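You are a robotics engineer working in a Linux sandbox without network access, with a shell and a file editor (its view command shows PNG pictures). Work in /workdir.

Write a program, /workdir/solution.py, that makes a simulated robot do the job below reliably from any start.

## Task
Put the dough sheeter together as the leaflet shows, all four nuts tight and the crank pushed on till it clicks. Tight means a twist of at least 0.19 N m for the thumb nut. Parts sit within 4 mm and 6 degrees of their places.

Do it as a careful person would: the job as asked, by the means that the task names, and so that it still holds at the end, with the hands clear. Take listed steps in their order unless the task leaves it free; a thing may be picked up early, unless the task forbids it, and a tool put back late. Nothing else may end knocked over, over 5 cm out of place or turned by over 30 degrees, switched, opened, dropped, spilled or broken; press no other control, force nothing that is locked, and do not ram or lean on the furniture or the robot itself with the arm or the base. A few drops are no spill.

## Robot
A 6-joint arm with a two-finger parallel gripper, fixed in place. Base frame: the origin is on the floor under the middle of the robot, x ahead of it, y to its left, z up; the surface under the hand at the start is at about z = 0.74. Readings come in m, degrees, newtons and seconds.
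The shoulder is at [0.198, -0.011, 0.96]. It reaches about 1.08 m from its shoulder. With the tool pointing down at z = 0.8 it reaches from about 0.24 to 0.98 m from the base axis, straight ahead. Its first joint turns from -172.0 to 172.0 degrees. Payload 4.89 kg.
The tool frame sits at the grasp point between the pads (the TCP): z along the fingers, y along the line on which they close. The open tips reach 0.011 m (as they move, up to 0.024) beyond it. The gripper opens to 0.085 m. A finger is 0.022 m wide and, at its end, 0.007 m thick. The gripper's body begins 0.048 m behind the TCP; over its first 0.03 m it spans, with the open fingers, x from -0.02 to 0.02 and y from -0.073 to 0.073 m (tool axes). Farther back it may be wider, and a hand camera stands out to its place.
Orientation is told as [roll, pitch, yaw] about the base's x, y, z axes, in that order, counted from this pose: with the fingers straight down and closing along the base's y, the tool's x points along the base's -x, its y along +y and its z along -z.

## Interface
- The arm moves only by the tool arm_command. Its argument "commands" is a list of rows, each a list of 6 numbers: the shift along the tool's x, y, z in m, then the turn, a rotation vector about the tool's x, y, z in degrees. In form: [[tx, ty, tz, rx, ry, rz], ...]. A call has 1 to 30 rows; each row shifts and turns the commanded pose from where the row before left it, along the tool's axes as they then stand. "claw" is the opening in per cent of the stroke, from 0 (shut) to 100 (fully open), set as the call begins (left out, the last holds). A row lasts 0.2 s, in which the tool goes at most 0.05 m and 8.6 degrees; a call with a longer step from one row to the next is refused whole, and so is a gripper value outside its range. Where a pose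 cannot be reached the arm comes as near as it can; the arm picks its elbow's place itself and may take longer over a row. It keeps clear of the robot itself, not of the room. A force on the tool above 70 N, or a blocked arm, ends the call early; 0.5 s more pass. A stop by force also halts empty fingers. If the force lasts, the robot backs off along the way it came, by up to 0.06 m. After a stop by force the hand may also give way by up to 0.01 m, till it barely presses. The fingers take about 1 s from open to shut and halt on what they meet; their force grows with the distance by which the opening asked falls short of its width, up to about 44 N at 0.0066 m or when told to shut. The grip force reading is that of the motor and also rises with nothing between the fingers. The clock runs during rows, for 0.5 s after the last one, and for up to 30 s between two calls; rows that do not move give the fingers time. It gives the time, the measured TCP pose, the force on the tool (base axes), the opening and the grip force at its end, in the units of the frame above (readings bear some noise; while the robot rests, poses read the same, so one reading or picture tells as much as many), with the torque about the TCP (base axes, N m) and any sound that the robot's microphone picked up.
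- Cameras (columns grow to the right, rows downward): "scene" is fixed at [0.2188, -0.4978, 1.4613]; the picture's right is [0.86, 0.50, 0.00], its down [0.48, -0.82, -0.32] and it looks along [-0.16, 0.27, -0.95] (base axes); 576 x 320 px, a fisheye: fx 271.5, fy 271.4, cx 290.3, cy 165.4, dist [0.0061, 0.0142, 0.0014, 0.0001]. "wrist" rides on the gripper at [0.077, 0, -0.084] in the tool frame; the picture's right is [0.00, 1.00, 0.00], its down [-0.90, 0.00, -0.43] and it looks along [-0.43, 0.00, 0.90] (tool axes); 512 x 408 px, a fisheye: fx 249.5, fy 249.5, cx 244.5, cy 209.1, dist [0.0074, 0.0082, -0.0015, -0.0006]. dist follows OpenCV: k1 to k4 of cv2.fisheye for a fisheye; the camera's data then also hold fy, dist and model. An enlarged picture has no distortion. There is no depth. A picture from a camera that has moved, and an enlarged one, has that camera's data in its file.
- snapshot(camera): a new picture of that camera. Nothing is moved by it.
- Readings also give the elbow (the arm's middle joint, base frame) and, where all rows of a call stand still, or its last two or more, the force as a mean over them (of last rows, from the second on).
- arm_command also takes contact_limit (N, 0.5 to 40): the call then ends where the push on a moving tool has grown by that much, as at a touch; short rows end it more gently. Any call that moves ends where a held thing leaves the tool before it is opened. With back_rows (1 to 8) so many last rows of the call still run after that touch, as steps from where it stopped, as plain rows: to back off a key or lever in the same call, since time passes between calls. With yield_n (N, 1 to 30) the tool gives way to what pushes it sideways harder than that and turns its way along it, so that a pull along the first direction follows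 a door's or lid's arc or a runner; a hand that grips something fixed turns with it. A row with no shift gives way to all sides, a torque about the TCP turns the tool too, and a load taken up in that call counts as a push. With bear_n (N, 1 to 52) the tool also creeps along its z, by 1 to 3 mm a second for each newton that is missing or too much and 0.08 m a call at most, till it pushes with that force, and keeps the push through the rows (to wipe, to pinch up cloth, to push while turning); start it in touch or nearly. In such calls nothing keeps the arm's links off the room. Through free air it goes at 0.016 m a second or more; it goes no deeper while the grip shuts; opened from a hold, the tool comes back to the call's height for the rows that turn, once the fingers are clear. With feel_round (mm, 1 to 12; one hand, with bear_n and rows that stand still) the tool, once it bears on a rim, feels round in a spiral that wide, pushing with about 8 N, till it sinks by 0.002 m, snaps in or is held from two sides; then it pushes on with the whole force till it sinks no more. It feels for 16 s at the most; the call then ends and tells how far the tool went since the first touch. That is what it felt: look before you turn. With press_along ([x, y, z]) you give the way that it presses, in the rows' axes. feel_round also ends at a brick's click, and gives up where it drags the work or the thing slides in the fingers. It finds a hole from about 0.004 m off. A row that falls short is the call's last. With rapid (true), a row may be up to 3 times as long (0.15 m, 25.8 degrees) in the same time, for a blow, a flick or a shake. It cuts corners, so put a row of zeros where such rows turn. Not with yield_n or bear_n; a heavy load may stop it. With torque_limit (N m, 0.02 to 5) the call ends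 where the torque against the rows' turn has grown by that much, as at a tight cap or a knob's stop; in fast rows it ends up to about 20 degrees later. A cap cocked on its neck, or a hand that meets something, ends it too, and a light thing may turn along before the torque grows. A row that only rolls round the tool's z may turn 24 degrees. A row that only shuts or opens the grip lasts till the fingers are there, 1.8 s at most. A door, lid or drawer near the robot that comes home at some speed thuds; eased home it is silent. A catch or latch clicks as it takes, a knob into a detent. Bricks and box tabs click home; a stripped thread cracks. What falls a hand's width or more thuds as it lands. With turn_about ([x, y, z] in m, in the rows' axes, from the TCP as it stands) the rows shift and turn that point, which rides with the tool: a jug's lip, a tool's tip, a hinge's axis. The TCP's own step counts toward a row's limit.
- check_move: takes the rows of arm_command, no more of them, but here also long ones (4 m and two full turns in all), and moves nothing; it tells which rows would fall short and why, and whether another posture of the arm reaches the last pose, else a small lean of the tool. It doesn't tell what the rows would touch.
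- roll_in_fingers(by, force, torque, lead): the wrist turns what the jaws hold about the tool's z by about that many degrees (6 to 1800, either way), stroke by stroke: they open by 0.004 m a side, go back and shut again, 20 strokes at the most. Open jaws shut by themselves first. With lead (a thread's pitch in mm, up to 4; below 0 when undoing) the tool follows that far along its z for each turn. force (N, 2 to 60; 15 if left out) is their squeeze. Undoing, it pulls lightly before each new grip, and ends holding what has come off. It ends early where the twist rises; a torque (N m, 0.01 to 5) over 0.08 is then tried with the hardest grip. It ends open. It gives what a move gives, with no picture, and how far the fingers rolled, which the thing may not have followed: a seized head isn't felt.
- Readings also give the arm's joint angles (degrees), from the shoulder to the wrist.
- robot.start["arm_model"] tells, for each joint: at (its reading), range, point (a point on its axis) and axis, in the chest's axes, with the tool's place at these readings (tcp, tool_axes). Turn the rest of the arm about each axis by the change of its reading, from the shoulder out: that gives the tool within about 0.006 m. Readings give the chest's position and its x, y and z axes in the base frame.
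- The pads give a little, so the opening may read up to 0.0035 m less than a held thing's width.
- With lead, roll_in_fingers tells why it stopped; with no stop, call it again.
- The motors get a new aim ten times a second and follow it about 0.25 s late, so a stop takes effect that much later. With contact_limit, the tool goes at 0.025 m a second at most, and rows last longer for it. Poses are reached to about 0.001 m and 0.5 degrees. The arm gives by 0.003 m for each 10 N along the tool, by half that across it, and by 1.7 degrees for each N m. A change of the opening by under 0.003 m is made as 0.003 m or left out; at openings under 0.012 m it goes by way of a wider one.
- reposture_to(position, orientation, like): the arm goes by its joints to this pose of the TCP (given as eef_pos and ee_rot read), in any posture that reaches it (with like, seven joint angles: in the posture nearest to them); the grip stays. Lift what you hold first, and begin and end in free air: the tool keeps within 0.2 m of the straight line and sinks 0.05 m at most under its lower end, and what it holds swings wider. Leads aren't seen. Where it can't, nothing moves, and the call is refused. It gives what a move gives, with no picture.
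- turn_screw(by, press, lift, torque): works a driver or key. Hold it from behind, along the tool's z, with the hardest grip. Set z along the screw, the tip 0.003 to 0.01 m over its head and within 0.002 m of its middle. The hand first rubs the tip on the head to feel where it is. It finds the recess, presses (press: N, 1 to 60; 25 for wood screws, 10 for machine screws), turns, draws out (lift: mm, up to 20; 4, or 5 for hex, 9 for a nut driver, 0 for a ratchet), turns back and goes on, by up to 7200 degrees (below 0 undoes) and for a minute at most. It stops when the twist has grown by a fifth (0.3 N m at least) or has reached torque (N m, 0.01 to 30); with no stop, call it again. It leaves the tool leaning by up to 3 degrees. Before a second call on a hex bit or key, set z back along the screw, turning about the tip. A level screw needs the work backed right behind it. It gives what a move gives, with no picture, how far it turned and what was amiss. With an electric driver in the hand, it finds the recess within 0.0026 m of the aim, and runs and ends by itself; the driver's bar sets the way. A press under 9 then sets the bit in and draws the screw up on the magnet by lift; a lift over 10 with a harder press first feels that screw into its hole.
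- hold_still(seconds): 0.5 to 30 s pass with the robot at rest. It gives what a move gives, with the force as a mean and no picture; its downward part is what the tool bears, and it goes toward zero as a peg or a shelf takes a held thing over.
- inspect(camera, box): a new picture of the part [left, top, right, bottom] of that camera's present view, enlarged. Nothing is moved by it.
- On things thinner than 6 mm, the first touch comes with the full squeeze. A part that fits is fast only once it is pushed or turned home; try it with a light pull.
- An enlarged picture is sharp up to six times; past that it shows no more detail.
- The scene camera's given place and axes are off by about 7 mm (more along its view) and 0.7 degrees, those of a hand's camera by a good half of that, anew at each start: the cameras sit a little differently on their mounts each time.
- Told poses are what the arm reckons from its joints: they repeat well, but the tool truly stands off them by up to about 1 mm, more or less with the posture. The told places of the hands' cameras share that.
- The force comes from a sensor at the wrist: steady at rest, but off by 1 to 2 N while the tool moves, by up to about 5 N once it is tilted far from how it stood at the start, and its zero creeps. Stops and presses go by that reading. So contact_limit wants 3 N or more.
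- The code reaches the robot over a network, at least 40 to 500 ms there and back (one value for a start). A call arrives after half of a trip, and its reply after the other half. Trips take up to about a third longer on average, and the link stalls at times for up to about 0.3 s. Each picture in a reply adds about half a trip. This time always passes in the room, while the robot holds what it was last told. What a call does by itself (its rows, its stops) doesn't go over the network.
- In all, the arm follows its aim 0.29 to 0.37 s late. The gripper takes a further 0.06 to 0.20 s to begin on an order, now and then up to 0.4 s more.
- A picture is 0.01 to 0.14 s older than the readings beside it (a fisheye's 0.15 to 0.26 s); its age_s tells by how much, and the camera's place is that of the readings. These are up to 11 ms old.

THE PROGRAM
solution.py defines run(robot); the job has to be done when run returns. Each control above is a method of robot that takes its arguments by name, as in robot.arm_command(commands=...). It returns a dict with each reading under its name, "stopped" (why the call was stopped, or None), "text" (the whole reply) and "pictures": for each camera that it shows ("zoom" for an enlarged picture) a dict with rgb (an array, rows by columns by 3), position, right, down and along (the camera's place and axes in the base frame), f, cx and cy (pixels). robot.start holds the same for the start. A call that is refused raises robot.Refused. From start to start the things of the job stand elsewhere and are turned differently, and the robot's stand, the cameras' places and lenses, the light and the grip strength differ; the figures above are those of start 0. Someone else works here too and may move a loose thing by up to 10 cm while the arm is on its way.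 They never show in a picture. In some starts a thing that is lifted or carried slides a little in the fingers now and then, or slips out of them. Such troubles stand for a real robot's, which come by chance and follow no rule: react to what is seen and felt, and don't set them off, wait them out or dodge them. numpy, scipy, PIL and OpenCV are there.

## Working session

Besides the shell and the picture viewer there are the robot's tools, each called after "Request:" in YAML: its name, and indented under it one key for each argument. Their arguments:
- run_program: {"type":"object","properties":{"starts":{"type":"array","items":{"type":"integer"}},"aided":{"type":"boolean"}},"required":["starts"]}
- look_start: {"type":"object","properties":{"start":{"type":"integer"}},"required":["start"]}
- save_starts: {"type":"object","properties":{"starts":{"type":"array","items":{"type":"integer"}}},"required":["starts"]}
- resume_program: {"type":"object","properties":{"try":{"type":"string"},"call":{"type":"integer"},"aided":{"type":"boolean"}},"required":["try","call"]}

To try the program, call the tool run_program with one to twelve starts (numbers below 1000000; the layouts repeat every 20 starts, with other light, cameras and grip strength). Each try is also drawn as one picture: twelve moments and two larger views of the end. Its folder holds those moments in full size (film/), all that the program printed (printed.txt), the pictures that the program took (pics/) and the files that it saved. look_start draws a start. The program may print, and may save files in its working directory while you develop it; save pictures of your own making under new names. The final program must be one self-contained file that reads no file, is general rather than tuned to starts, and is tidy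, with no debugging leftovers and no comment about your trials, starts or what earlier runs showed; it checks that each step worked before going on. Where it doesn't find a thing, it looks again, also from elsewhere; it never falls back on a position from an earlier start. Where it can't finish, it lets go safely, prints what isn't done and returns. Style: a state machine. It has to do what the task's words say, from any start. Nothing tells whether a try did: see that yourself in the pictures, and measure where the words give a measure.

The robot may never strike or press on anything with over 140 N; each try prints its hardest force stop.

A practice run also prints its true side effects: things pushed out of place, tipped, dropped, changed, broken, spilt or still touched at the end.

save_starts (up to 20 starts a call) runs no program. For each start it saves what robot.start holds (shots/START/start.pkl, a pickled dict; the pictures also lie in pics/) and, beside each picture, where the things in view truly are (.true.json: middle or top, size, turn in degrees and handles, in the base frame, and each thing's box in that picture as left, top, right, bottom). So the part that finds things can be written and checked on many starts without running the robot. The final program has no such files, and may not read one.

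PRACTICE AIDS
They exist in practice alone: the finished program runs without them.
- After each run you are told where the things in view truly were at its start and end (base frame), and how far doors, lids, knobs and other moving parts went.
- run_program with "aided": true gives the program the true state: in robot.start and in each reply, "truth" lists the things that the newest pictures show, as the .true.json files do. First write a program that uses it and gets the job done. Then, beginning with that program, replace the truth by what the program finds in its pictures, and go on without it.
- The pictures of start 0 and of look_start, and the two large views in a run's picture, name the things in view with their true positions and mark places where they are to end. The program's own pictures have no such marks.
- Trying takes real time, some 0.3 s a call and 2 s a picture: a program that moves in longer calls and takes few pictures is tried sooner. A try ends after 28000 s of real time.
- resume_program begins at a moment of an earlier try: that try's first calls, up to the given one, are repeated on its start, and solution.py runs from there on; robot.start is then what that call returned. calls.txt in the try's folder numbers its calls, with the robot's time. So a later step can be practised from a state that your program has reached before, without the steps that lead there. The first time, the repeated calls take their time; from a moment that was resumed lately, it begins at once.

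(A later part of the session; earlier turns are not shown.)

```bash
cd /workdir && cat src/10_geometry.py src/20_parts.py src/30_vision.py
```

```text
"""Puts the dough sheeter together.

The hand's camera finds the parts by their colours and places them exactly by fitting their edges. Each part is
seen again before it is gripped, in the fingers and in its place. A part that was moved or has fallen is looked
for, and stood up again if it lies on its side.
"""
import functools
import itertools
import math

import cv2
import numpy as np
from scipy import ndimage
from scipy.spatial import ConvexHull
from scipy.spatial.transform import Rotation

MM = 0.001


# ---------------------------------------------------------------- poses (4 x 4 matrices)

def pose(t=(0, 0, 0), rot=None):
    m = np.eye(4)
    m[:3, 3] = t
    if rot is not None:
        m[:3, :3] = rot
    return m


def shift(x=0.0, y=0.0, z=0.0):
    return pose((x, y, z))


def turn(axis, degrees):
    return pose(rot=Rotation.from_euler(axis, degrees, degrees=True).as_matrix())


def twist(v):
    """Pose from a shift in m and a rotation vector in degrees."""
    return pose(v[:3], Rotation.from_rotvec(v[3:6], degrees=True).as_matrix())


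def untwist(m):
    return np.r_[m[:3, 3], Rotation.from_matrix(m[:3, :3]).as_rotvec(degrees=True)]


def inverse(m):
    return pose(-m[:3, :3].T @ m[:3, 3], m[:3, :3].T)


def apply(m, points):
    return np.asarray(points, float) @ m[:3, :3].T + m[:3, 3]


def heading(m):
    return math.degrees(math.atan2(m[1, 0], m[0, 0]))


def bearing(point):
    return math.degrees(math.atan2(point[1], point[0]))


def wrap(degrees, period=360.0):
    return (degrees + period / 2) % period - period / 2


def angle_between(a, b):
    return math.degrees(math.atan2(np.linalg.norm(np.cross(a, b)), np.dot(a, b)))


def tilt(m):
    return angle_between(m[:3, 2], (0, 0, 1))


def flat_pose(x, y, z, yaw):
    return shift(x, y, z) @ turn("z", yaw)


# ---------------------------------------------------------------- shapes made of convex solids

def box(x0, x1, y0, y1, z0, z1):
    return np.array([(x, y, z) for x in (x0, x1) for y in (y0, y1) for z in (z0, z1)], float)


def prism_x(outline, x0, x1):
    return np.array([(x, y, z) for x in (x0, x1) for y, z in outline], float)


def circle(radius, x, y, z, sides=24):
    a = (np.arange(sides) + 0.5) * 2 * np.pi / sides
    return np.c_[x + radius * np.cos(a), y + radius * np.sin(a), np.full(sides, z)]


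def lathe_z(profile, x=0.0, y=0.0, sides=24):
    return np.vstack([circle(r, x, y, z, sides) for z, r in profile])


def lathe_x(profile, y=0.0, z=0.0, sides=24):
    return lathe_z(profile, y, z, sides)[:, [2, 0, 1]]


class Shape:
    """A rigid thing: convex solids and hole rims (corner points in mm), with points along its edges."""

    def __init__(self, solids, rims=(), spacing=2.0):
        self.corners = np.vstack(list(solids) + list(rims)) * MM
        self.solids = [s * MM for s in solids]
        self.planes, self.bounds = [], []
        edges, first = [], 0
        for solid in self.solids:
            hull = ConvexHull(solid)
            self.planes.append(np.unique(hull.equations.round(7), axis=0))
            middle = (solid.min(0) + solid.max(0)) / 2
            self.bounds.append((middle, np.linalg.norm(solid - middle, axis=1).max()))
            for i, (triangle, others) in enumerate(zip(hull.simplices, hull.neighbors)):
                for k, j in enumerate(others):
                    n1, n2 = hull.equations[i, :3], hull.equations[j, :3]
                    if j > i and n1 @ n2 < 0.9999:
                        a, b = np.delete(triangle, k) + first
                        edges.append((a, b, n1, n2, n1 @ n2 < 0.85))
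            first += len(solid)
        up = np.array([0.0, 0.0, 1.0])
        for rim in rims:
            edges += [(first + i, first + (i + 1) % len(rim), up, up, True) for i in range(len(rim))]
            first += len(rim)
        self._sample(edges, spacing * MM)

    def _sample(self, edges, spacing):
        a, b, n1, n2, sharp = (np.array(column) for column in zip(*edges))
        lengths = np.linalg.norm(self.corners[b] - self.corners[a], axis=1)
        counts = np.maximum(1, np.round(lengths / spacing)).astype(int)
        edge = np.repeat(np.arange(len(a)), counts)
        part = np.concatenate([(np.arange(n) + 0.5) / n for n in counts])
        a, b, n1, n2, sharp = a[edge], b[edge], n1[edge], n2[edge], sharp[edge]
        along = self.corners[b] - self.corners[a]
        points = self.corners[a] + along * part[:, None]
        on_face1, on_face2, outside = (self.contains(points + 0.3 * MM * d) for d in (n1 - n2, n2 - n1, n1 + n2))
        is_rim = (n1 * n2).sum(1) > 0.9999
        keep = is_rim | (~outside & ~(sharp & (on_face1 | on_face2))) | (sharp & outside & (on_face1 != on_face2))
        self.ends = np.c_[a, b, part][keep]
        self.points, self.n1, self.n2, self.sharp = points[keep], n1[keep], n2[keep], sharp[keep]
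        self.tangents = (along / lengths[edge, None])[keep]
        self.weights = (lengths / counts / spacing)[edge][keep]

    def distance(self, points):
        """A lower bound of the distance from the shape; below zero inside it."""
        return np.min([(points @ p[:, :3].T + p[:, 3]).max(1) for p in self.planes], axis=0)

    def contains(self, points):
        return self.distance(points) < -0.02 * MM

    def hides(self, points, eye):
        """Which points have some of the shape between them and the eye."""
        rays = eye - points
        lengths = np.linalg.norm(rays, axis=1)
        rays = rays / lengths[:, None]
        hidden = np.zeros(len(points), bool)
        for planes, (middle, radius) in zip(self.planes, self.bounds):
            near = np.flatnonzero(~hidden & (np.linalg.norm(np.cross(middle - points, rays), axis=1) < radius))
            if not len(near):
                continue
            height = points[near] @ planes[:, :3].T + planes[:, 3] + 0.06 * MM
            slope = rays[near] @ planes[:, :3].T
            slope[np.abs(slope) < 1e-9] = 1e-9
            crossing = -height / slope
            enter = np.maximum(np.where(slope < 0, crossing, -np.inf).max(1), 0)
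            leave = np.minimum(np.where(slope > 0, crossing, np.inf).min(1), lengths[near])
            hidden[near] = leave > enter
        return hidden

    def edges_seen_from(self, eye):
        """Indices of the edge points that show from the eye, and whether each lies on an outline."""
        rays = eye - self.points
        front1, front2 = (rays * self.n1).sum(1) > 0, (rays * self.n2).sum(1) > 0
        outline = front1 != front2
        index = np.flatnonzero(outline | (self.sharp & front1))
        index = index[~self.hides(self.points[index], eye)]
        return index, outline[index]


# ---------------------------------------------------------------- the things of the job (mm)
#
# In the frame's axes x runs along the rollers toward the crank, y away from the red front panel, z up.
# Every part has the same axes as the frame once it is in its place.

BENCH_Z = 0.74
WALL_X, STUD_Y, PIN_Y = 78.0, 29.0, 64.0
SLOT_Z, WALL_Z, PIN_Z, TOWER_Z, BAR_TOP_Z, STUD_Z = 45.0, 77.8, 90.0, 116.4, 128.8, 142.0
SHORT_HEIGHT, TALL_HEIGHT, BAR_HEIGHT, NUT_HEIGHT = 24.0, 47.0, 11.2, 18.0
WHITE_AXIS_Z, BLUE_AXIS_Z = 62.0, 109.0
SHOULDER_X, SHAFT_TIP_X = 100.0, 114.0
SIDES = (-1, 1)


class Kind:
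    """A sort of thing: its coloured solids and the height of its origin as it lies ready.

    It looks the same after a turn by `period` about its z, and after any turn about the axis `spin`.
    Pins and shafts have no colour and are no part of its `bulk`.
    """

    def __init__(self, name, painted, rims=(), spacing=2.0, period=360.0, spin=None, rest=0.0):
        self.name, self.period, self.spin, self.rest = name, period, spin, rest * MM
        self.painted, self.rims, self.colours = painted, rims, [colour for colour, _ in painted]
        self.shape = Shape([solid for _, solid in painted], rims, spacing)
        self.bulk = Shape([solid for colour, solid in painted if colour], spacing=spacing)
        self.like_turns = [turn("z", yaw) for yaw in np.arange(0, 360, period)]
        low, high = self.shape.corners.min(0), self.shape.corners.max(0)
        self.middle, self.radius = (low + high) / 2, np.linalg.norm(high - low) / 2

    def solids_of(self, colours):
        return [solid for colour, solid in zip(self.colours, self.shape.solids) if colour in colours]

    def levelled(self, place):
        """The same pose, with a round thing turned about its axis so that its y is level and its z not down."""
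        if self.spin == "x":
            return place @ turn("x", -math.degrees(math.atan2(place[2, 1], place[2, 2])))
        if self.spin == "z":
            return place @ turn("z", math.degrees(math.atan2(place[2, 1], place[2, 0])))
        return place


def paint(colour, *solids):
    return [(colour, solid) for solid in solids]


def joined(parts):
    """One kind made of several, each at its pose."""
    def moved(points, place):
        return apply(place, points * MM) / MM

    return Kind("sheeter", [(colour, moved(solid, place)) for kind, place in parts for colour, solid in kind.painted],
                [moved(rim, place) for kind, place in parts for rim in kind.rims])


def frame_kind():
    parts = paint("white", box(-100, 100, -93.4, 93.4, 3, 13)) + paint("red", box(-68, 68, -86, -82, 13, 48.6))
    for s in SIDES:
        x0, x1 = s * 68, s * 88
        parts += paint("white", box(x0, x1, -88, 88, 13, SLOT_Z))
        for t in SIDES:
            tower = [(t * 10.5, SLOT_Z), (t * 40, SLOT_Z), (t * 40, TOWER_Z), (t * 12.5, TOWER_Z),
                     (t * 10.5, TOWER_Z - 2)]
            parts += paint("white", box(x0, x1, t * 40, t * 88, SLOT_Z, WALL_Z), prism_x(tower, x0, x1))
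            parts += paint(None, lathe_z([(TOWER_Z, 3), (STUD_Z - 1, 3), (STUD_Z, 2.2)], s * WALL_X, t * STUD_Y, 16),
                           lathe_z([(WALL_Z, 3.4), (PIN_Z - 2, 3.4), (PIN_Z, 2.2)], s * WALL_X, t * PIN_Y, 16))
    return Kind("frame", parts)


def block_kind(name, height):
    floor = height - 12.4
    solids = [box(-13.7, 13.7, -9.7, 9.7, 0, floor)]
    for t in SIDES:
        cheek = [(t * 5.3, floor), (t * 9.7, floor), (t * 9.7, height), (t * 7.1, height), (t * 5.3, height - 1.8)]
        solids.append(prism_x(cheek, -13.7, 13.7))
        solids += [box(s * 10.7, s * 13.7, t * 9.7, t * 13.7, 0, height) for s in SIDES]
    return Kind(name, paint("brass", *solids), spacing=1.0, period=180.0)


def roller_kind(colour, with_tip):
    parts = paint(colour, lathe_x([(-63, 20.5), (-61.5, 22), (61.5, 22), (63, 20.5)], sides=32))
    parts += paint("black", lathe_x([(-106, 24), (-95, 24)])) + paint(None, lathe_x([(-95, 5), (99.5, 5)], sides=16))
    if with_tip:
        parts += paint(None, lathe_x([(99.5, 4), (SHAFT_TIP_X - 1.5, 4), (SHAFT_TIP_X, 2.8)], sides=16))
    return Kind(colour + " roller", parts, spin="x", rest=31.0)


def rack_kind():
    solids = [box(-73, 73, -12, 12, 0, 4.7)]
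    for s in SIDES:
        solids += [box(s * 73, s * 83, -70, 70, 0, 25), box(s * 73, s * 83, -33.5, 33.5, 25, 33)]
        solids += [box(s * 73, s * 83, t * 50.5, t * 70, 25, 33) for t in SIDES]
    return Kind("roller rest", paint("green", *solids), spacing=3.0, period=180.0)


def bar_kind():
    parts = paint("black", box(-10, 10, -40, 40, 0, BAR_HEIGHT))
    parts += paint(None, lathe_z([(BAR_HEIGHT, 3), (20.7, 3), (22.7, 2)], sides=16))
    return Kind("clamp bar", parts, [circle(4.6, 0, t * STUD_Y, BAR_HEIGHT, 16) for t in SIDES], 1.5, 180.0)


def nut_kind():
    parts = paint("red", lathe_z([(5, 12.8), (NUT_HEIGHT - 1.8, 12.8), (NUT_HEIGHT, 11.3)]))
    parts += paint("brass", lathe_z([(0, 7), (5, 7)]))
    return Kind("thumb nut", parts, [circle(r, 0, 0, NUT_HEIGHT, 16) for r in (3.3, 4.4)], 1.0, 22.5, "z")


def table_kind(colour):
    solids = [box(-88, 88, -46, 22, 0, 4), box(-60, 60, 22, 38, 0, 4)]
    solids += [box(s * 53, s * 59, -46, 20, 4, 26) for s in SIDES]
    return Kind(colour + " dough table", paint(colour, *solids), [circle(4, s * WALL_X, 0, 4, 16) for s in SIDES])


def guard_kind():
    solids = [box(-60, 60, -32, 32, 8, 12), box(-27, 27, -6.5, 6.5, 12, 32)]
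    for s in SIDES:
        solids += [box(-60, 60, s * 29, s * 32, 0, 8), box(s * 60, s * 68, -10, 10, 8, 12),
                   box(s * 68, s * 88, -10, 10, 0, 12)]
    return Kind("finger guard", paint("yellow", *solids), [circle(4.3, s * WALL_X, 0, 12, 16) for s in SIDES],
                period=180.0)


def crank_kind():
    parts = paint("steel", lathe_x([(0, 10), (1, 11), (24, 11), (25, 10)]), box(17.3, 23.2, 0, 72, -6.8, 6.8))
    parts += paint("black", lathe_x([(23.2, 7.8), (27, 11), (68.2, 11), (72, 7.8)], 65, 0))
    return Kind("crank", parts, spacing=1.5, rest=11.0)


FRAME, RACK, BAR, NUT, GUARD, CRANK = frame_kind(), rack_kind(), bar_kind(), nut_kind(), guard_kind(), crank_kind()
SHORT_BLOCK, TALL_BLOCK = block_kind("short block", SHORT_HEIGHT), block_kind("tall block", TALL_HEIGHT)
WHITE_ROLLER, BLUE_ROLLER = roller_kind("white", False), roller_kind("blue", True)
WHITE_TABLE, GREEN_TABLE = table_kind("white"), table_kind("green")
LEAFLET = Kind("leaflet", paint("white", prism_x([(0, 0), (151, 264), (152, 263), (1, 0)], -212, 212)), spacing=6.0)


# ---------------------------------------------------------------- the hand (tool axes)

def tip_depth(width):
    """How far the finger tips reach beyond the TCP at this opening (m)."""
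    return math.sqrt(0.0575 ** 2 - (width / 2 - 0.0057) ** 2) - 0.033


@functools.lru_cache(maxsize=None)
def _hand_shape(width_mm, with_wrist):
    half, tip = width_mm / 2, tip_depth(width_mm * MM) / MM
    solids = [lathe_z([(-64, 32), (-80, 42), (-90, 42)], sides=12)]
    for s in SIDES:
        knuckle = [(half + 0.5, tip - 45), (half + 4, tip - 41), (half + 8, tip - 41), (half + 11.5, tip - 45),
                   (19, -80), (7, -80)]
        linkage = [(half + 8, tip - 26), (half + 31, tip - 48), (70, -72), (66, -94), (30, -94)]
        back = [(half + 7, tip - 5), (half + 10.5, tip - 5), (half + 13, tip - 12), (half + 13, tip - 45),
                (half + 7, tip - 45)]
        solids += [box(-11, 11, s * half, s * (half + 7.5), tip - 38, tip),
                   prism_x([(s * y, z) for y, z in back], -7.5, 7.5),
                   prism_x([(s * y, z) for y, z in knuckle], -19.5, 19.5),
                   prism_x([(s * y, z) for y, z in linkage], -13.5, 13.5)]
    if with_wrist:
        solids += [lathe_z([(-90, 42), (-170, 44), (-300, 62)], sides=12), box(64, 101, -16, 16, -112, -78),
                   box(30, 70, -6, 6, -112, -98), box(-54.5, -36, -18, 18, -122, -80)]
    return Shape(solids, spacing=3.0)


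def hand_shape(width, with_wrist=True):
    """The gripper at this opening; with the wrist come the camera's housing and the box opposite it."""
    return _hand_shape(round(width / MM), with_wrist)


# ---------------------------------------------------------------- pictures

FISHEYE_LIMIT = 1.03


def camera_pose(picture):
    axes = np.c_[picture["right"], picture["down"], picture["along"]]
    return pose(picture["position"], Rotation.from_matrix(axes).as_matrix())


class View:
    """One picture with its lens, the place of its camera and the hand as it stood."""

    def __init__(self, picture, tool, width, mount_error):
        self.told = camera_pose(picture)
        self.camera = self.told @ mount_error
        self.tool = tool
        self.focal = np.array([picture["f"], picture.get("fy", picture["f"])], float)
        self.centre = np.array([picture["cx"], picture["cy"]], float)
        self.dist = np.array(picture["dist"], float) if "dist" in picture else None
        self.rgb = np.ascontiguousarray(picture["rgb"])
        self.size = np.array(self.rgb.shape[1::-1])
        self.occluders = [(hand_shape(width, False), tool)]
        self.tone = np.log(cv2.GaussianBlur(self.rgb.astype(np.float32), (0, 0), 0.8) + 25)

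    def _bend(self, theta):
        return theta * np.polyval(np.r_[self.dist[::-1], 1], theta ** 2)

    def pixels(self, in_camera):
        xy, z = in_camera[..., :2], in_camera[..., 2:]
        if self.dist is None:
            return self.centre + self.focal * xy / np.maximum(z, 1e-3)
        r = np.maximum(np.linalg.norm(xy, axis=-1, keepdims=True), 1e-9)
        return self.centre + self.focal * xy / r * self._bend(np.arctan2(r, z))

    def project(self, points):
        return self.pixels(apply(inverse(self.camera), points))

    def inside(self, pixels, margin=2.0):
        within = ((pixels >= margin) & (pixels <= self.size - 1 - margin)).all(-1)
        if self.dist is not None:
            within &= np.linalg.norm((pixels - self.centre) / self.focal, axis=-1) < FISHEYE_LIMIT
        return within

    def silhouette(self, solids, place, margin):
        """The pixels that these solids cover, widened by a margin in pixels."""
        mask = np.zeros(self.rgb.shape[:2], np.uint8)
        for solid in solids:
            points = apply(inverse(self.camera) @ place, np.vstack([solid, (solid + np.roll(solid, 1, 0)) / 2]))
            if points[:, 2].max() > 0.01:
                pixels = np.clip(self.pixels(points), -3000, 3000)
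                cv2.fillConvexPoly(mask, cv2.convexHull(pixels.round().astype(np.int32)), 1)
        return cv2.dilate(mask, np.ones((2 * margin + 1,) * 2, np.uint8)) > 0

    @staticmethod
    def sample(image, pixels):
        pixels = np.ascontiguousarray(pixels, np.float32)
        return cv2.remap(image, pixels, None, cv2.INTER_LINEAR, borderMode=cv2.BORDER_REPLICATE)


def edges_in_view(view, shape, in_camera, others=()):
    """The shape's visible edge points: their indices, pixels and normals in the picture."""
    index, _ = shape.edges_seen_from(inverse(in_camera)[:3, 3])
    points = apply(in_camera, shape.points[index])
    keep = view.inside(view.pixels(points), 4) & (points[:, 2] > 0.02)
    for other, place in list(view.occluders) + list(others):
        back = inverse(place) @ view.camera
        keep[keep] = ~other.hides(apply(back, points[keep]), back[:3, 3])
    index, points = index[keep], points[keep]
    pixels = view.pixels(points)
    along = view.pixels(points + 0.2 * MM * shape.tangents[index] @ in_camera[:3, :3].T) - pixels
    length = np.maximum(np.linalg.norm(along, axis=1), 1e-9)
    keep = length > 0.25 * 0.2 * MM * view.focal[0] / np.linalg.norm(points, axis=1)
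    return index[keep], pixels[keep], (along[:, ::-1] * (1, -1) / length[:, None])[keep]


def edge_steps(view, pixels, normals, reach):
    """Offsets along the normals, and strengths, of the colour steps within reach (pixels)."""
    offsets = np.arange(-math.ceil(reach) - 2, math.ceil(reach) + 3)
    line = pixels[:, None] + normals[:, None] * offsets[:, None]
    across = (normals[:, ::-1] * (1, -1))[:, None]
    profile = sum(view.sample(view.tone, line + across * k) for k in (-1.5, 0, 1.5)) / 3
    change = (profile[:, 2:] - profile[:, :-2]) / 2
    grey = change.mean(-1)
    slope = np.sqrt(grey ** 2 + 3 * ((change - grey[..., None]) ** 2).sum(-1))
    left, middle, right = slope[:, :-2], slope[:, 1:-1], slope[:, 2:]
    peak = (middle > left) & (middle >= right)
    fine = 0.5 * (left - right) / np.minimum(left - 2 * middle + right, -1e-9)
    return offsets[2:-2] + np.where(peak, fine, 0), np.where(peak, middle, 0)


def trust(strength):
    return np.clip((strength - 0.008) / 0.04, 0, 1) * (0.7 + 0.3 * np.minimum(strength / 0.15, 1))


def fit_edges(views, shape, locate, sigmas, reaches, others=(), start=None):
    """Lay a shape's edges on those in the pictures.

    locate(params, k) gives the shape's pose in the camera of view k, sigmas the spread that each parameter
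    may have, and reaches (m) how far the edges are looked for in each round. Returns the parameters and
    the share of the edges that were then found in their places.
    """
    sigmas = np.asarray(sigmas, float)
    free = np.flatnonzero(sigmas)
    params = np.zeros(len(sigmas)) if start is None else np.array(start, float)
    found = 0.0
    for reach in reaches:
        tracks = []
        for k, view in enumerate(views):
            in_camera = locate(params, k)
            index, pixels, normals = edges_in_view(view, shape, in_camera, others)
            if len(index) < 8:
                continue
            points = shape.points[index]
            scale = view.focal[0] / np.linalg.norm(apply(in_camera, points), axis=1).mean()
            span = max(reach * scale, 2.5)
            offsets, strengths = edge_steps(view, pixels, normals, span)
            slopes = np.empty((len(index), len(free)))
            for column, i in enumerate(free):
                nudged = params.copy()
                nudged[i] += 0.01 * sigmas[i]
                slopes[:, column] = 100 * ((view.pixels(apply(locate(nudged, k), points)) - pixels) * normals).sum(1)
            tracks.append((offsets / scale, trust(strengths), slopes / scale, shape.weights[index], span / scale,
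                           math.hypot(0.2 * MM, 0.3 / scale)))
        if not tracks:
            return params, 0.0
        step = np.zeros(len(free))
        for narrowing in (0.6, 0.45, 0.35, 0.3):
            normal, right = np.eye(len(free)), -params[free] / sigmas[free]
            hits = total = 0.0
            for offsets, trusts, slopes, weights, span, noise in tracks:
                likely = trusts * np.exp(-0.5 * ((offsets - (slopes @ step)[:, None]) / (span * narrowing)) ** 2)
                rows, best = np.arange(len(likely)), likely.argmax(1)
                worth = min(0.3, 40 / weights.sum()) / noise ** 2
                weighted = slopes * (worth * weights * likely[rows, best])[:, None]
                normal += weighted.T @ slopes
                right += weighted.T @ offsets[rows, best]
                hits += weights @ np.minimum(likely[rows, best] / 0.7, 1)
                total += weights.sum()
            step = np.linalg.solve(normal, right)
            found = hits / total
        params[free] += step * sigmas[free]
    return params, found


class Thing:
    """A thing of some kind, where it was last seen and how well its edges then fitted."""

    def __init__(self, kind, place, score=1.0):
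        self.kind, self.place, self.score = kind, place, score

    @property
    def middle(self):
        return apply(self.place, self.kind.middle)

    @property
    def corners(self):
        return apply(self.place, self.kind.shape.corners)

    @property
    def body(self):
        return self.kind.shape, self.place

    def become(self, other):
        self.kind, self.place, self.score = other.kind, other.place, other.score

    def fitted(self, views, sigmas, reaches, others=()):
        """The thing as the pictures show it; sigmas are for shifts and for turns about its middle (base axes)."""
        middle = shift(*self.middle)
        starts, lying = [inverse(view.camera) @ middle for view in views], inverse(middle) @ self.place
        params, score = fit_edges(views, self.kind.shape, lambda p, k: starts[k] @ twist(p) @ lying, sigmas, reaches,
                                  [other.body for other in others])
        return Thing(self.kind, middle @ twist(params) @ lying, score)


def best_of(things):
    return max(things, key=lambda thing: thing.score)


def fit_held(view, kind, held, width):
    """How a part sits in the fingers (tool axes) and its score; it may have slid or turned between the pads."""
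    pads = shift(z=tip_depth(width) - 0.006)
    start, expected = inverse(view.camera) @ view.tool @ pads, inverse(pads) @ held

    def fit(guess, reaches):
        params, score = fit_edges([view], kind.shape, lambda p, k: start @ twist(p) @ guess,
                                  (2 * MM, 0.5 * MM, 2 * MM, 0.5, 1.5, 0.7), np.array(reaches) * MM)
        return twist(params) @ guess, score

    def worth(found):
        slide = untwist(found[0] @ inverse(expected))
        return found[1] - 0.004 * (np.linalg.norm(slide[:3]) / MM + np.linalg.norm(slide[3:]))

    slides = itertools.product((0, -4, 4, -8, 8), (0, -2.5, 2.5, 5, 7.5, 10), (0, -7, 7, -14, 14))
    rough = [fit(shift(x * MM, 0, z * MM) @ turn("y", angle) @ expected, (2.5, 1.5)) for x, z, angle in slides]
    found, score = max((fit(guess, (1.5, 1, 0.6)) for guess, _ in sorted(rough, key=worth)[-5:]), key=worth)
    log("  held raw", round(score, 2), fmt6(found @ inverse(expected)))  # DEV

    # One picture tells a small part's distance poorly; along the line of sight, take the likeliest slide.
    sight = apply(found, kind.middle) - inverse(start)[:3, 3]
    errors = np.linspace(-6, 6, 49)[:, None] * MM * sight / np.linalg.norm(sight)
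    x, _, z = ((found @ inverse(expected))[:3, 3] + errors).T / MM
    doubts = (errors ** 2).sum(1) * (kind.radius / 55e-6) ** 2 + x ** 2 + np.minimum((z / 0.4) ** 2, 4 + (z / 5) ** 2)
    found = shift(*errors[doubts.argmin()]) @ found
    log("  held", round(score, 2), fmt6(found @ inverse(expected)))  # DEV
    return pads @ found, score
```

```bash
cd /workdir && cat src/40_finder.py
```

```text
# ---------------------------------------------------------------- finding things by their colours

HUES = {"red": (-15, 22, 0.25), "brass": (-61, 13, 0.25), "yellow": (-74, 8, 0.55), "green": (-128, 20, 0.18),
        "blue": (123, 25, 0.15)}
LOOK_ALIKES = {"white": ("steel", None), "steel": ("white", None), "black": (None,), "brass": ("yellow",),
               "yellow": ("brass",)}
DOUBTFUL_TURNS = {SHORT_BLOCK: range(0, 180, 30), TALL_BLOCK: range(0, 180, 30), WHITE_TABLE: (0, 180),
                  GREEN_TABLE: (0, 180)}


def depth_within(outline, spot):
    return cv2.pointPolygonTest(outline, (float(spot[0]), float(spot[1])), True)


def ramp(x, low, high):
    return np.clip((x - low) / (high - low), 0, 1)


def log_colours(view):
    return np.log(cv2.GaussianBlur(view.rgb.astype(np.float32), (0, 0), 0.8) + 10)


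def bench_colour(views):
    """The commonest bluish colour in the pictures, as logarithms of red, green and blue."""
    pixels = np.vstack([log_colours(view)[::3, ::3].reshape(-1, 3) for view in views])
    pixels = pixels[pixels.min(1) > np.log(60)]
    blueness = pixels[:, 2] - pixels[:, 0]
    chosen = pixels[(blueness > np.percentile(blueness, 80)) & (blueness < np.percentile(blueness, 95))]
    for width in (0.1, 0.07, 0.05):
        difference = pixels - np.median(chosen, axis=0)
        chosen = pixels[np.abs(difference - difference[:, 1:2]).max(1) < width]
    return np.median(chosen, axis=0)


class ColourMap:
    """For one picture: how much each pixel looks like each colour, and which pixels are still unexplained."""

    def __init__(self, view, bench):
        self.view = view
        logs = log_colours(view) - bench.astype(np.float32)
        a, b, light = logs[..., 0] - logs[..., 1], logs[..., 2] - logs[..., 1], logs.mean(-1)
        chroma, hue = np.hypot(a, b), np.degrees(np.arctan2(b, a))
        self.like = {name: ramp(chroma, least, least + 0.2) * ramp(np.abs(wrap(hue - middle)), 1.6 * spread, spread)
                     for name, (middle, spread, least) in HUES.items()}
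        neutral = ramp(a - b, 0.06, 0.15) * ramp(np.hypot(a - 0.12, b + 0.09), 0.2, 0.1)
        self.like["white"] = neutral * ramp(light, -0.8, -0.3)
        self.like["steel"] = neutral * ramp(light, -1.2, -0.8)
        self.like["black"] = ramp(chroma, 0.4, 0.25) * ramp(light - 1.5 * (a - b), -0.45, -0.8)
        self.like["bench"] = ramp(a - b, 0.15, 0.06) * ramp(chroma, 0.2, 0.1) * ramp(light, -1.0, -0.7)
        rows, columns = np.indices(view.rgb.shape[:2])
        self.open = view.inside(np.dstack([columns, rows]), 1).astype(np.float32)
        for shape, place in view.occluders:
            self.cover(shape.solids, place, round(0.04 * view.focal[0]))

    def cover(self, solids, place, margin=2):
        self.open[self.view.silhouette(solids, place, margin)] = 0

    def layer(self, colour):
        return np.dstack([self.like[colour] * self.open, self.open]).astype(np.float32)


class TopView:
    """A kind that lies ready, seen from above: points of each colour on it, and a ring of points around it."""

    def __init__(self, kind):
        attitude = shift(z=kind.rest)
        corners = apply(attitude, kind.shape.corners)
        step, gap = max(kind.radius / 25, 1.5 * MM), max(kind.radius / 12, 4 * MM)
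        low, high = corners.min(0) - 2 * gap, corners.max(0) + 2 * gap
        grid = np.stack(np.meshgrid(*(np.arange(low[i], high[i], step) for i in (0, 1)), indexing="ij"), -1)
        top, owner = np.full(grid.shape[:2], -np.inf), np.full(grid.shape[:2], -1)
        for i, planes in enumerate(kind.shape.planes):
            planes = planes @ inverse(attitude)
            rise = np.where(np.abs(planes[:, 2]) < 1e-6, 1e-6, planes[:, 2])
            z = -(grid @ planes[:, :2].T + planes[:, 3]) / rise
            upper, lower = z[..., rise > 0].min(-1), z[..., rise < 0].max(-1)
            higher = (upper > lower) & (upper > top)
            top[higher], owner[higher] = upper[higher], i
        self.patches = {}
        for colour in dict.fromkeys(filter(None, kind.colours)):
            cells = np.isin(owner, [i for i, c in enumerate(kind.colours) if c == colour])
            if cells.sum() > 3:
                self.patches[colour] = self._some(np.c_[grid[cells], top[cells]], 90)
        self.main = max(self.patches, key=lambda c: np.isin(owner, np.flatnonzero(np.array(kind.colours) == c)).sum())
        away, nearest = ndimage.distance_transform_edt(owner < 0, return_indices=True)
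        cells = np.abs(away * step - gap) < step
        self.ring = self._some(np.c_[grid[cells], top[tuple(nearest)][cells]], 60)
        self.centre = self.patches[self.main].mean(0)

    @staticmethod
    def _some(points, count):
        return points[np.random.default_rng(0).permutation(len(points))[:count]]


class Search:
    """Looks for things in a set of pictures; what has been found is covered up for the searches that follow."""

    def __init__(self, views, bench, bench_z, outline=None, known=()):
        self.views, self.bench_z, self.outline, self.known = views, bench_z, outline, []
        self.maps = [ColourMap(view, bench) for view in views]
        for thing in known:
            self.accept(thing)

    def _amount(self, colour, centre, reach, step, height):
        """A grid of points at a height over the bench, and how much of the colour shows at each."""
        axis = np.arange(-reach, reach, step)
        grid = np.stack(np.meshgrid(axis + centre[0], axis + centre[1], [self.bench_z + height]), -1)[:, :, 0]
        total = sum(c.view.sample(c.layer(colour), c.view.project(grid)) for c in self.maps)
        return grid, total[..., 0] / (total[..., 1] + 0.2)

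    def outline_of(self, colour):
        """The corners of the largest patch of a colour in the plane of the bench."""
        grid, amount = self._amount(colour, (0, 0), 1.3, 0.008, 0)
        patch = amount > 0.5
        if self.outline is not None:
            patch[patch] = [self.on_bench(spot) for spot in grid[patch]]
        labels, count = ndimage.label(ndimage.binary_opening(patch))
        if not count:
            return None
        largest = labels == 1 + np.bincount(labels.ravel())[1:].argmax()
        return cv2.convexHull(grid[largest][:, :2].astype(np.float32))

    def find_leaflet(self):
        """The leaflet is the largest white patch; its foot is that patch's long side toward the robot."""
        outline = self.outline_of("white")
        if outline is None:
            return []
        corners = cv2.approxPolyDP(outline, 0.012, True)[:, 0].astype(float)
        a, b = max(zip(corners, np.roll(corners, -1, 0)),
                   key=lambda side: (side[1][0] * side[0][1] - side[0][0] * side[1][1]) / np.linalg.norm(sum(side)))
        guess = flat_pose(*(a + b) / 2, self.bench_z, bearing(b - a))
        fits = [self.settle(LEAFLET, guess @ shift(x), 0.02) for x in (-0.06, -0.03, 0, 0.03, 0.06)]
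        leaflet = self.settle(LEAFLET, best_of(fits).place, 5 * MM)
        if leaflet.score < 0.3:
            return []
        self.accept(leaflet)
        return [leaflet]

    def accept(self, thing):
        self.known.append(thing)
        for colours in self.maps:
            colours.cover(thing.kind.shape.solids, thing.place)

    def _shares(self, colour, points, shifts, unseen):
        """How much of the colour lies at the points (yaw, point) when moved by the shifts."""
        total = 0.0
        for colours in self.maps:
            view = colours.view
            base = view.project(points).reshape(-1, 1, 2).astype(np.float32)
            pixels = base
            for axis in (0, 1):
                slope = (view.project(points + np.eye(3)[axis] * 5 * MM).reshape(-1, 1, 2) - base) / (5 * MM)
                pixels = pixels + slope.astype(np.float32) * shifts[None, :, axis, None].astype(np.float32)
            total = total + view.sample(colours.layer(colour), pixels)
        return ((total[..., 0] + 0.2 * unseen) / (total[..., 1] + 0.2)).reshape(*points.shape[:2], len(shifts))

    def _scores(self, top, centre, yaws, shifts):
        places = np.array([flat_pose(*centre, self.bench_z, yaw) @ shift(*-top.centre[:2]) for yaw in yaws])

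        def share(colour, points, unseen):
            return self._shares(colour, points @ places[:, :3, :3].transpose(0, 2, 1) + places[:, None, :3, 3],
                                shifts, unseen)

        weights = {colour: 2.0 if colour == top.main else 1.0 for colour in top.patches}
        inner = sum(w * share(c, top.patches[c], 0.3).mean(1) for c, w in weights.items()) / sum(weights.values())
        rings = (top.ring, top.ring * (1, 1, 0))
        bare = np.maximum(*(share("bench", ring, 0.5) for ring in rings)).mean(1)
        alike = np.minimum(*(share(top.main, ring, 0.3) for ring in rings)).mean(1)
        return inner * (0.3 + 0.35 * bare + 0.35 * (1 - alike)), places

    def _peaks(self, kind, top, centre, reach, count):
        step = max(kind.radius / 8, 3 * MM)
        grid, amount = self._amount(top.main, centre, reach, step, top.centre[2])
        size = top.patches[top.main][:, :2].std(0).mean() / step
        blob = ndimage.gaussian_filter(amount, size) - 0.7 * ndimage.gaussian_filter(amount, 2 * size)
        peaks = np.argwhere((blob == ndimage.maximum_filter(blob, 5)) & (blob > 0.04))
        spots = [grid[tuple(peak)][:2] for peak in sorted(peaks, key=lambda peak: -blob[tuple(peak)])]
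        return [spot for spot in spots if self.on_bench(spot)][:count]

    def on_bench(self, spot, margin=0.012):
        return self.outline is None or depth_within(self.outline, spot) > margin

    def guesses(self, kind, centre, reach, count):
        """Scores and places that the colours suggest within reach of the centre, the best first."""
        top = TopView(kind)
        square = np.stack(np.meshgrid(*[np.linspace(-1, 1, 9)] * 2), -1).reshape(-1, 2)
        yaws = np.arange(0, 1 if kind.spin == "z" else kind.period, 10.0)
        found = []
        for peak in self._peaks(kind, top, centre, reach, count):
            spot, tried, span = peak, yaws, 0.3 * kind.radius
            for _ in range(2):
                scores, places = self._scores(top, spot, tried, square * span)
                i, j = np.unravel_index(scores.argmax(), scores.shape)
                place = shift(*square[j] * span) @ places[i] @ shift(z=kind.rest)
                spot, span = spot + square[j] * span, span / 3
                tried = tried[i] + (np.arange(-7.5, 8, 2.5) if len(yaws) > 1 else np.zeros(1))
            found.append((float(scores.max()), place))
        return sorted(found, key=lambda guess: -guess[0])

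    def near(self, thing):
        return [other for other in self.known
                if np.linalg.norm(other.middle - thing.middle) < other.kind.radius + thing.kind.radius + 0.1]

    def settle(self, kind, guess, reach):
        """Fit the edges of a thing that lies on the bench, also in the turns that its outline does not tell apart."""
        things = [Thing(kind, guess @ shift(*kind.middle) @ turn("z", yaw) @ shift(*-kind.middle))
                  for yaw in DOUBTFUL_TURNS.get(kind, (0,))]
        sigmas, reaches = (reach, reach, 0, 0, 0, 0 if kind.spin == "z" else 10), (reach, 0.6 * reach, 0.3 * reach)
        return best_of(thing.fitted(self.views, sigmas, reaches, self.near(thing)) for thing in things)

    def candidates(self, kinds, count, centre, reach):
        """Things of these kinds that the pictures suggest, each with its worth, the best first."""
        fits = []
        for kind in kinds:
            guesses = self.guesses(kind, centre, reach, count)
            for colour_score, guess in guesses:
                if colour_score > max(0.3, 0.6 * guesses[0][0]):
                    thing = self.settle(kind, guess, max(4 * MM, kind.radius / 18))
                    log("  guess", thing.kind.name, round(colour_score, 2), round(thing.score, 2), fmt(thing.place))  # DEV
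                    fits.append((colour_score * thing.score, thing))
        return sorted(fits, key=lambda fit: -fit[0])

    def find(self, kinds, count, centre=(0, 0), reach=1.15, least=0.2):
        """Up to so many things of these like-coloured kinds that rest on the bench, the surest first."""
        found = []
        for worth, thing in self.candidates(kinds, count + 4, centre, reach):
            if worth > least and len(found) < count and not any(overlap(thing, other) for other in self.known):
                found.append(thing)
                self.accept(thing)
        return found


class Hunt(Search):
    """Looks for a thing of one colouring that may lie any way up, also on or against other things."""

    def __init__(self, kind, views, bench, bench_z, outline, known):
        super().__init__(views, bench, bench_z, outline)
        self.known, self.own = list(known), set(filter(None, kind.colours))
        mistakable = self.own.union(*(LOOK_ALIKES.get(colour, ()) for colour in self.own))
        for colours in self.maps:
            colours.like["own"] = np.max([colours.like[colour] for colour in self.own], axis=0)
            for thing in known:
                solids = thing.kind.shape.solids if thing.kind is LEAFLET else thing.kind.solids_of(mistakable)
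                colours.cover(solids, thing.place, max(2, round(0.008 * colours.view.focal[0])))

    def spots(self, kind, centre, reach):
        """The points at which the pictures agree on an unexplained patch of the colouring, the plainest first."""
        step, size = 4 * MM, max(0.3 * kind.radius, 8 * MM)
        grids, amounts = zip(*(self._amount("own", centre, reach, step, z) for z in np.arange(0.015, 0.16, 0.02)))
        blob = ndimage.gaussian_filter(np.array(amounts) ** 3, (0, size / step, size / step))
        blob *= np.linspace(1, 0.7, len(blob))[:, None, None]
        peaks = np.argwhere((blob == ndimage.maximum_filter(blob, (15, 11, 11))) & (blob > 0.04))
        spots = [grids[k][i, j] for k, i, j in sorted(peaks, key=lambda peak: -blob[tuple(peak)])]
        return [spot for spot in spots if self.on_bench(spot, 0)]

    def tangent_planes(self, spot, radius):
        """Planes through the cameras that touch the patch at the spot from all sides (enlarged pictures)."""
        planes = []
        for colours in self.maps:
            view, middle = colours.view, colours.view.project(spot)
            scale = view.focal[0] / np.linalg.norm(spot - view.camera[:3, 3])
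            patch = ndimage.binary_opening(colours.layer("own")[..., 0] > 0.5, iterations=math.ceil(0.7 * MM * scale))
            labels, _ = ndimage.label(ndimage.binary_dilation(patch, iterations=math.ceil(1.5 * MM * scale)))
            pixels, labels = np.argwhere(patch)[:, ::-1], labels[patch]
            nearness = np.bincount(labels, np.exp(-((pixels - middle) ** 2).sum(1) / (radius * scale) ** 2), 1)
            pixels = pixels[nearness[labels] > 0.15 * nearness.max()]
            free = ndimage.binary_erosion(colours.open, iterations=3)
            for angle in np.arange(0, 2 * np.pi, np.pi / 12) if len(pixels) else ():
                outward = np.array([math.cos(angle), math.sin(angle)])
                last = pixels[(pixels @ outward).argmax()]
                if free[last[1], last[0]]:
                    normal = view.camera[:3, :3] @ np.r_[outward * view.focal, outward @ (view.centre - last)]
                    planes.append(np.r_[normal, normal @ view.camera[:3, 3]] / np.linalg.norm(normal))
        return np.array(planes).reshape(-1, 4)

    def between_planes(self, kind, planes, count):
        """The distinct poses in which the thing best touches all the planes."""
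        points = np.vstack(kind.solids_of(self.own))
        points, normals = points[ConvexHull(points).vertices], planes[:, :3]

        def misfits(turns):
            room = planes[:, 3] - np.array([(normals @ r @ points.T).max(1) for r in turns.as_matrix()])
            weights = np.ones_like(room)
            for _ in range(4):
                normal = np.einsum("nk,ki,kj->nij", weights, normals, normals) + 1e-6 * np.eye(3)
                shifts = np.linalg.solve(normal, ((weights * room) @ normals)[..., None])[..., 0]
                weights = 1 / (1 + ((room - shifts @ normals.T) / (1.5 * MM + 0.015 * kind.radius)) ** 2)
            return -np.log(weights).mean(1), shifts

        random = np.random.default_rng(0)
        turns = Rotation.from_quat(random.normal(size=(8000, 4)))
        turns = turns[np.argsort(misfits(turns)[0])[:400]]
        for spread in (5, 3, 1.5):
            nudges = Rotation.from_rotvec(random.normal(0, spread, (4000, 3)), degrees=True)
            tried = nudges * turns[np.repeat(np.arange(400), 10)]
            turns = tried[misfits(tried)[0].reshape(400, 10).argmin(1) + np.arange(0, 4000, 10)]
        costs, shifts = misfits(turns)
        places = []
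        for i in np.argsort(costs):
            place = kind.levelled(pose(shifts[i], turns[i].as_matrix()))
            if len(places) < count and all(turn_between(kind, place, other) > 20 for other in places):
                places.append(place)
        return places

    def identify(self, kinds, spot, guesses):
        """The thing at the spot, as the kind and pose that explain the most edges in the pictures."""
        planes = self.tangent_planes(spot, kinds[-1].radius)
        things = list(guesses)
        if len(planes) > 15:
            things += [Thing(kind, place) for kind in kinds for place in self.between_planes(kind, planes, 14)]
        sigmas, reaches = (3 * MM,) * 3 + (5,) * 3, np.array([3, 2, 1.2, 0.8]) * MM
        things = [thing.fitted(self.views, sigmas, reaches, self.near(thing)) for thing in things]
        things = [thing for thing in things if thing.corners[:, 2].min() > self.bench_z - 4 * MM]

        def worth(thing):
            shape, others = thing.kind.shape, [other.body for other in self.near(thing)]
            seen = [edges_in_view(view, shape, inverse(view.camera) @ thing.place, others)[0] for view in self.views]
            return (thing.score - 0.4) * shape.weights[np.concatenate(seen)].sum()

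        log("  identify", len(planes), *[f"\n    {t.kind.name} {t.score:.2f} {worth(t):.0f} {fmt(t.place)}" for t in sorted(things, key=worth)[::-1][:3]])  # DEV
        return max(things, key=worth, default=None)


def turn_between(kind, a, b):
    """The least angle by which a thing at one pose has to turn to look as it does at the other."""
    if kind.spin:
        return angle_between(a[:3, "xyz".index(kind.spin)], b[:3, "xyz".index(kind.spin)])
    return min(np.linalg.norm(untwist(inverse(a @ like) @ b)[3:]) for like in kind.like_turns)


def gap_between(shape_a, place_a, shape_b, place_b):
    """About how far two shapes are apart; below zero where they overlap."""
    relative = inverse(place_b) @ place_a
    return min(shape_b.distance(apply(relative, shape_a.points)).min(),
               shape_a.distance(apply(inverse(relative), shape_b.points)).min())


def overlap(a, b):
    apart = np.linalg.norm(a.middle - b.middle)
    return apart < a.kind.radius + b.kind.radius and (
        apart < 8 * MM or gap_between(a.kind.bulk, a.place, b.kind.bulk, b.place) < -3.5 * MM)
```

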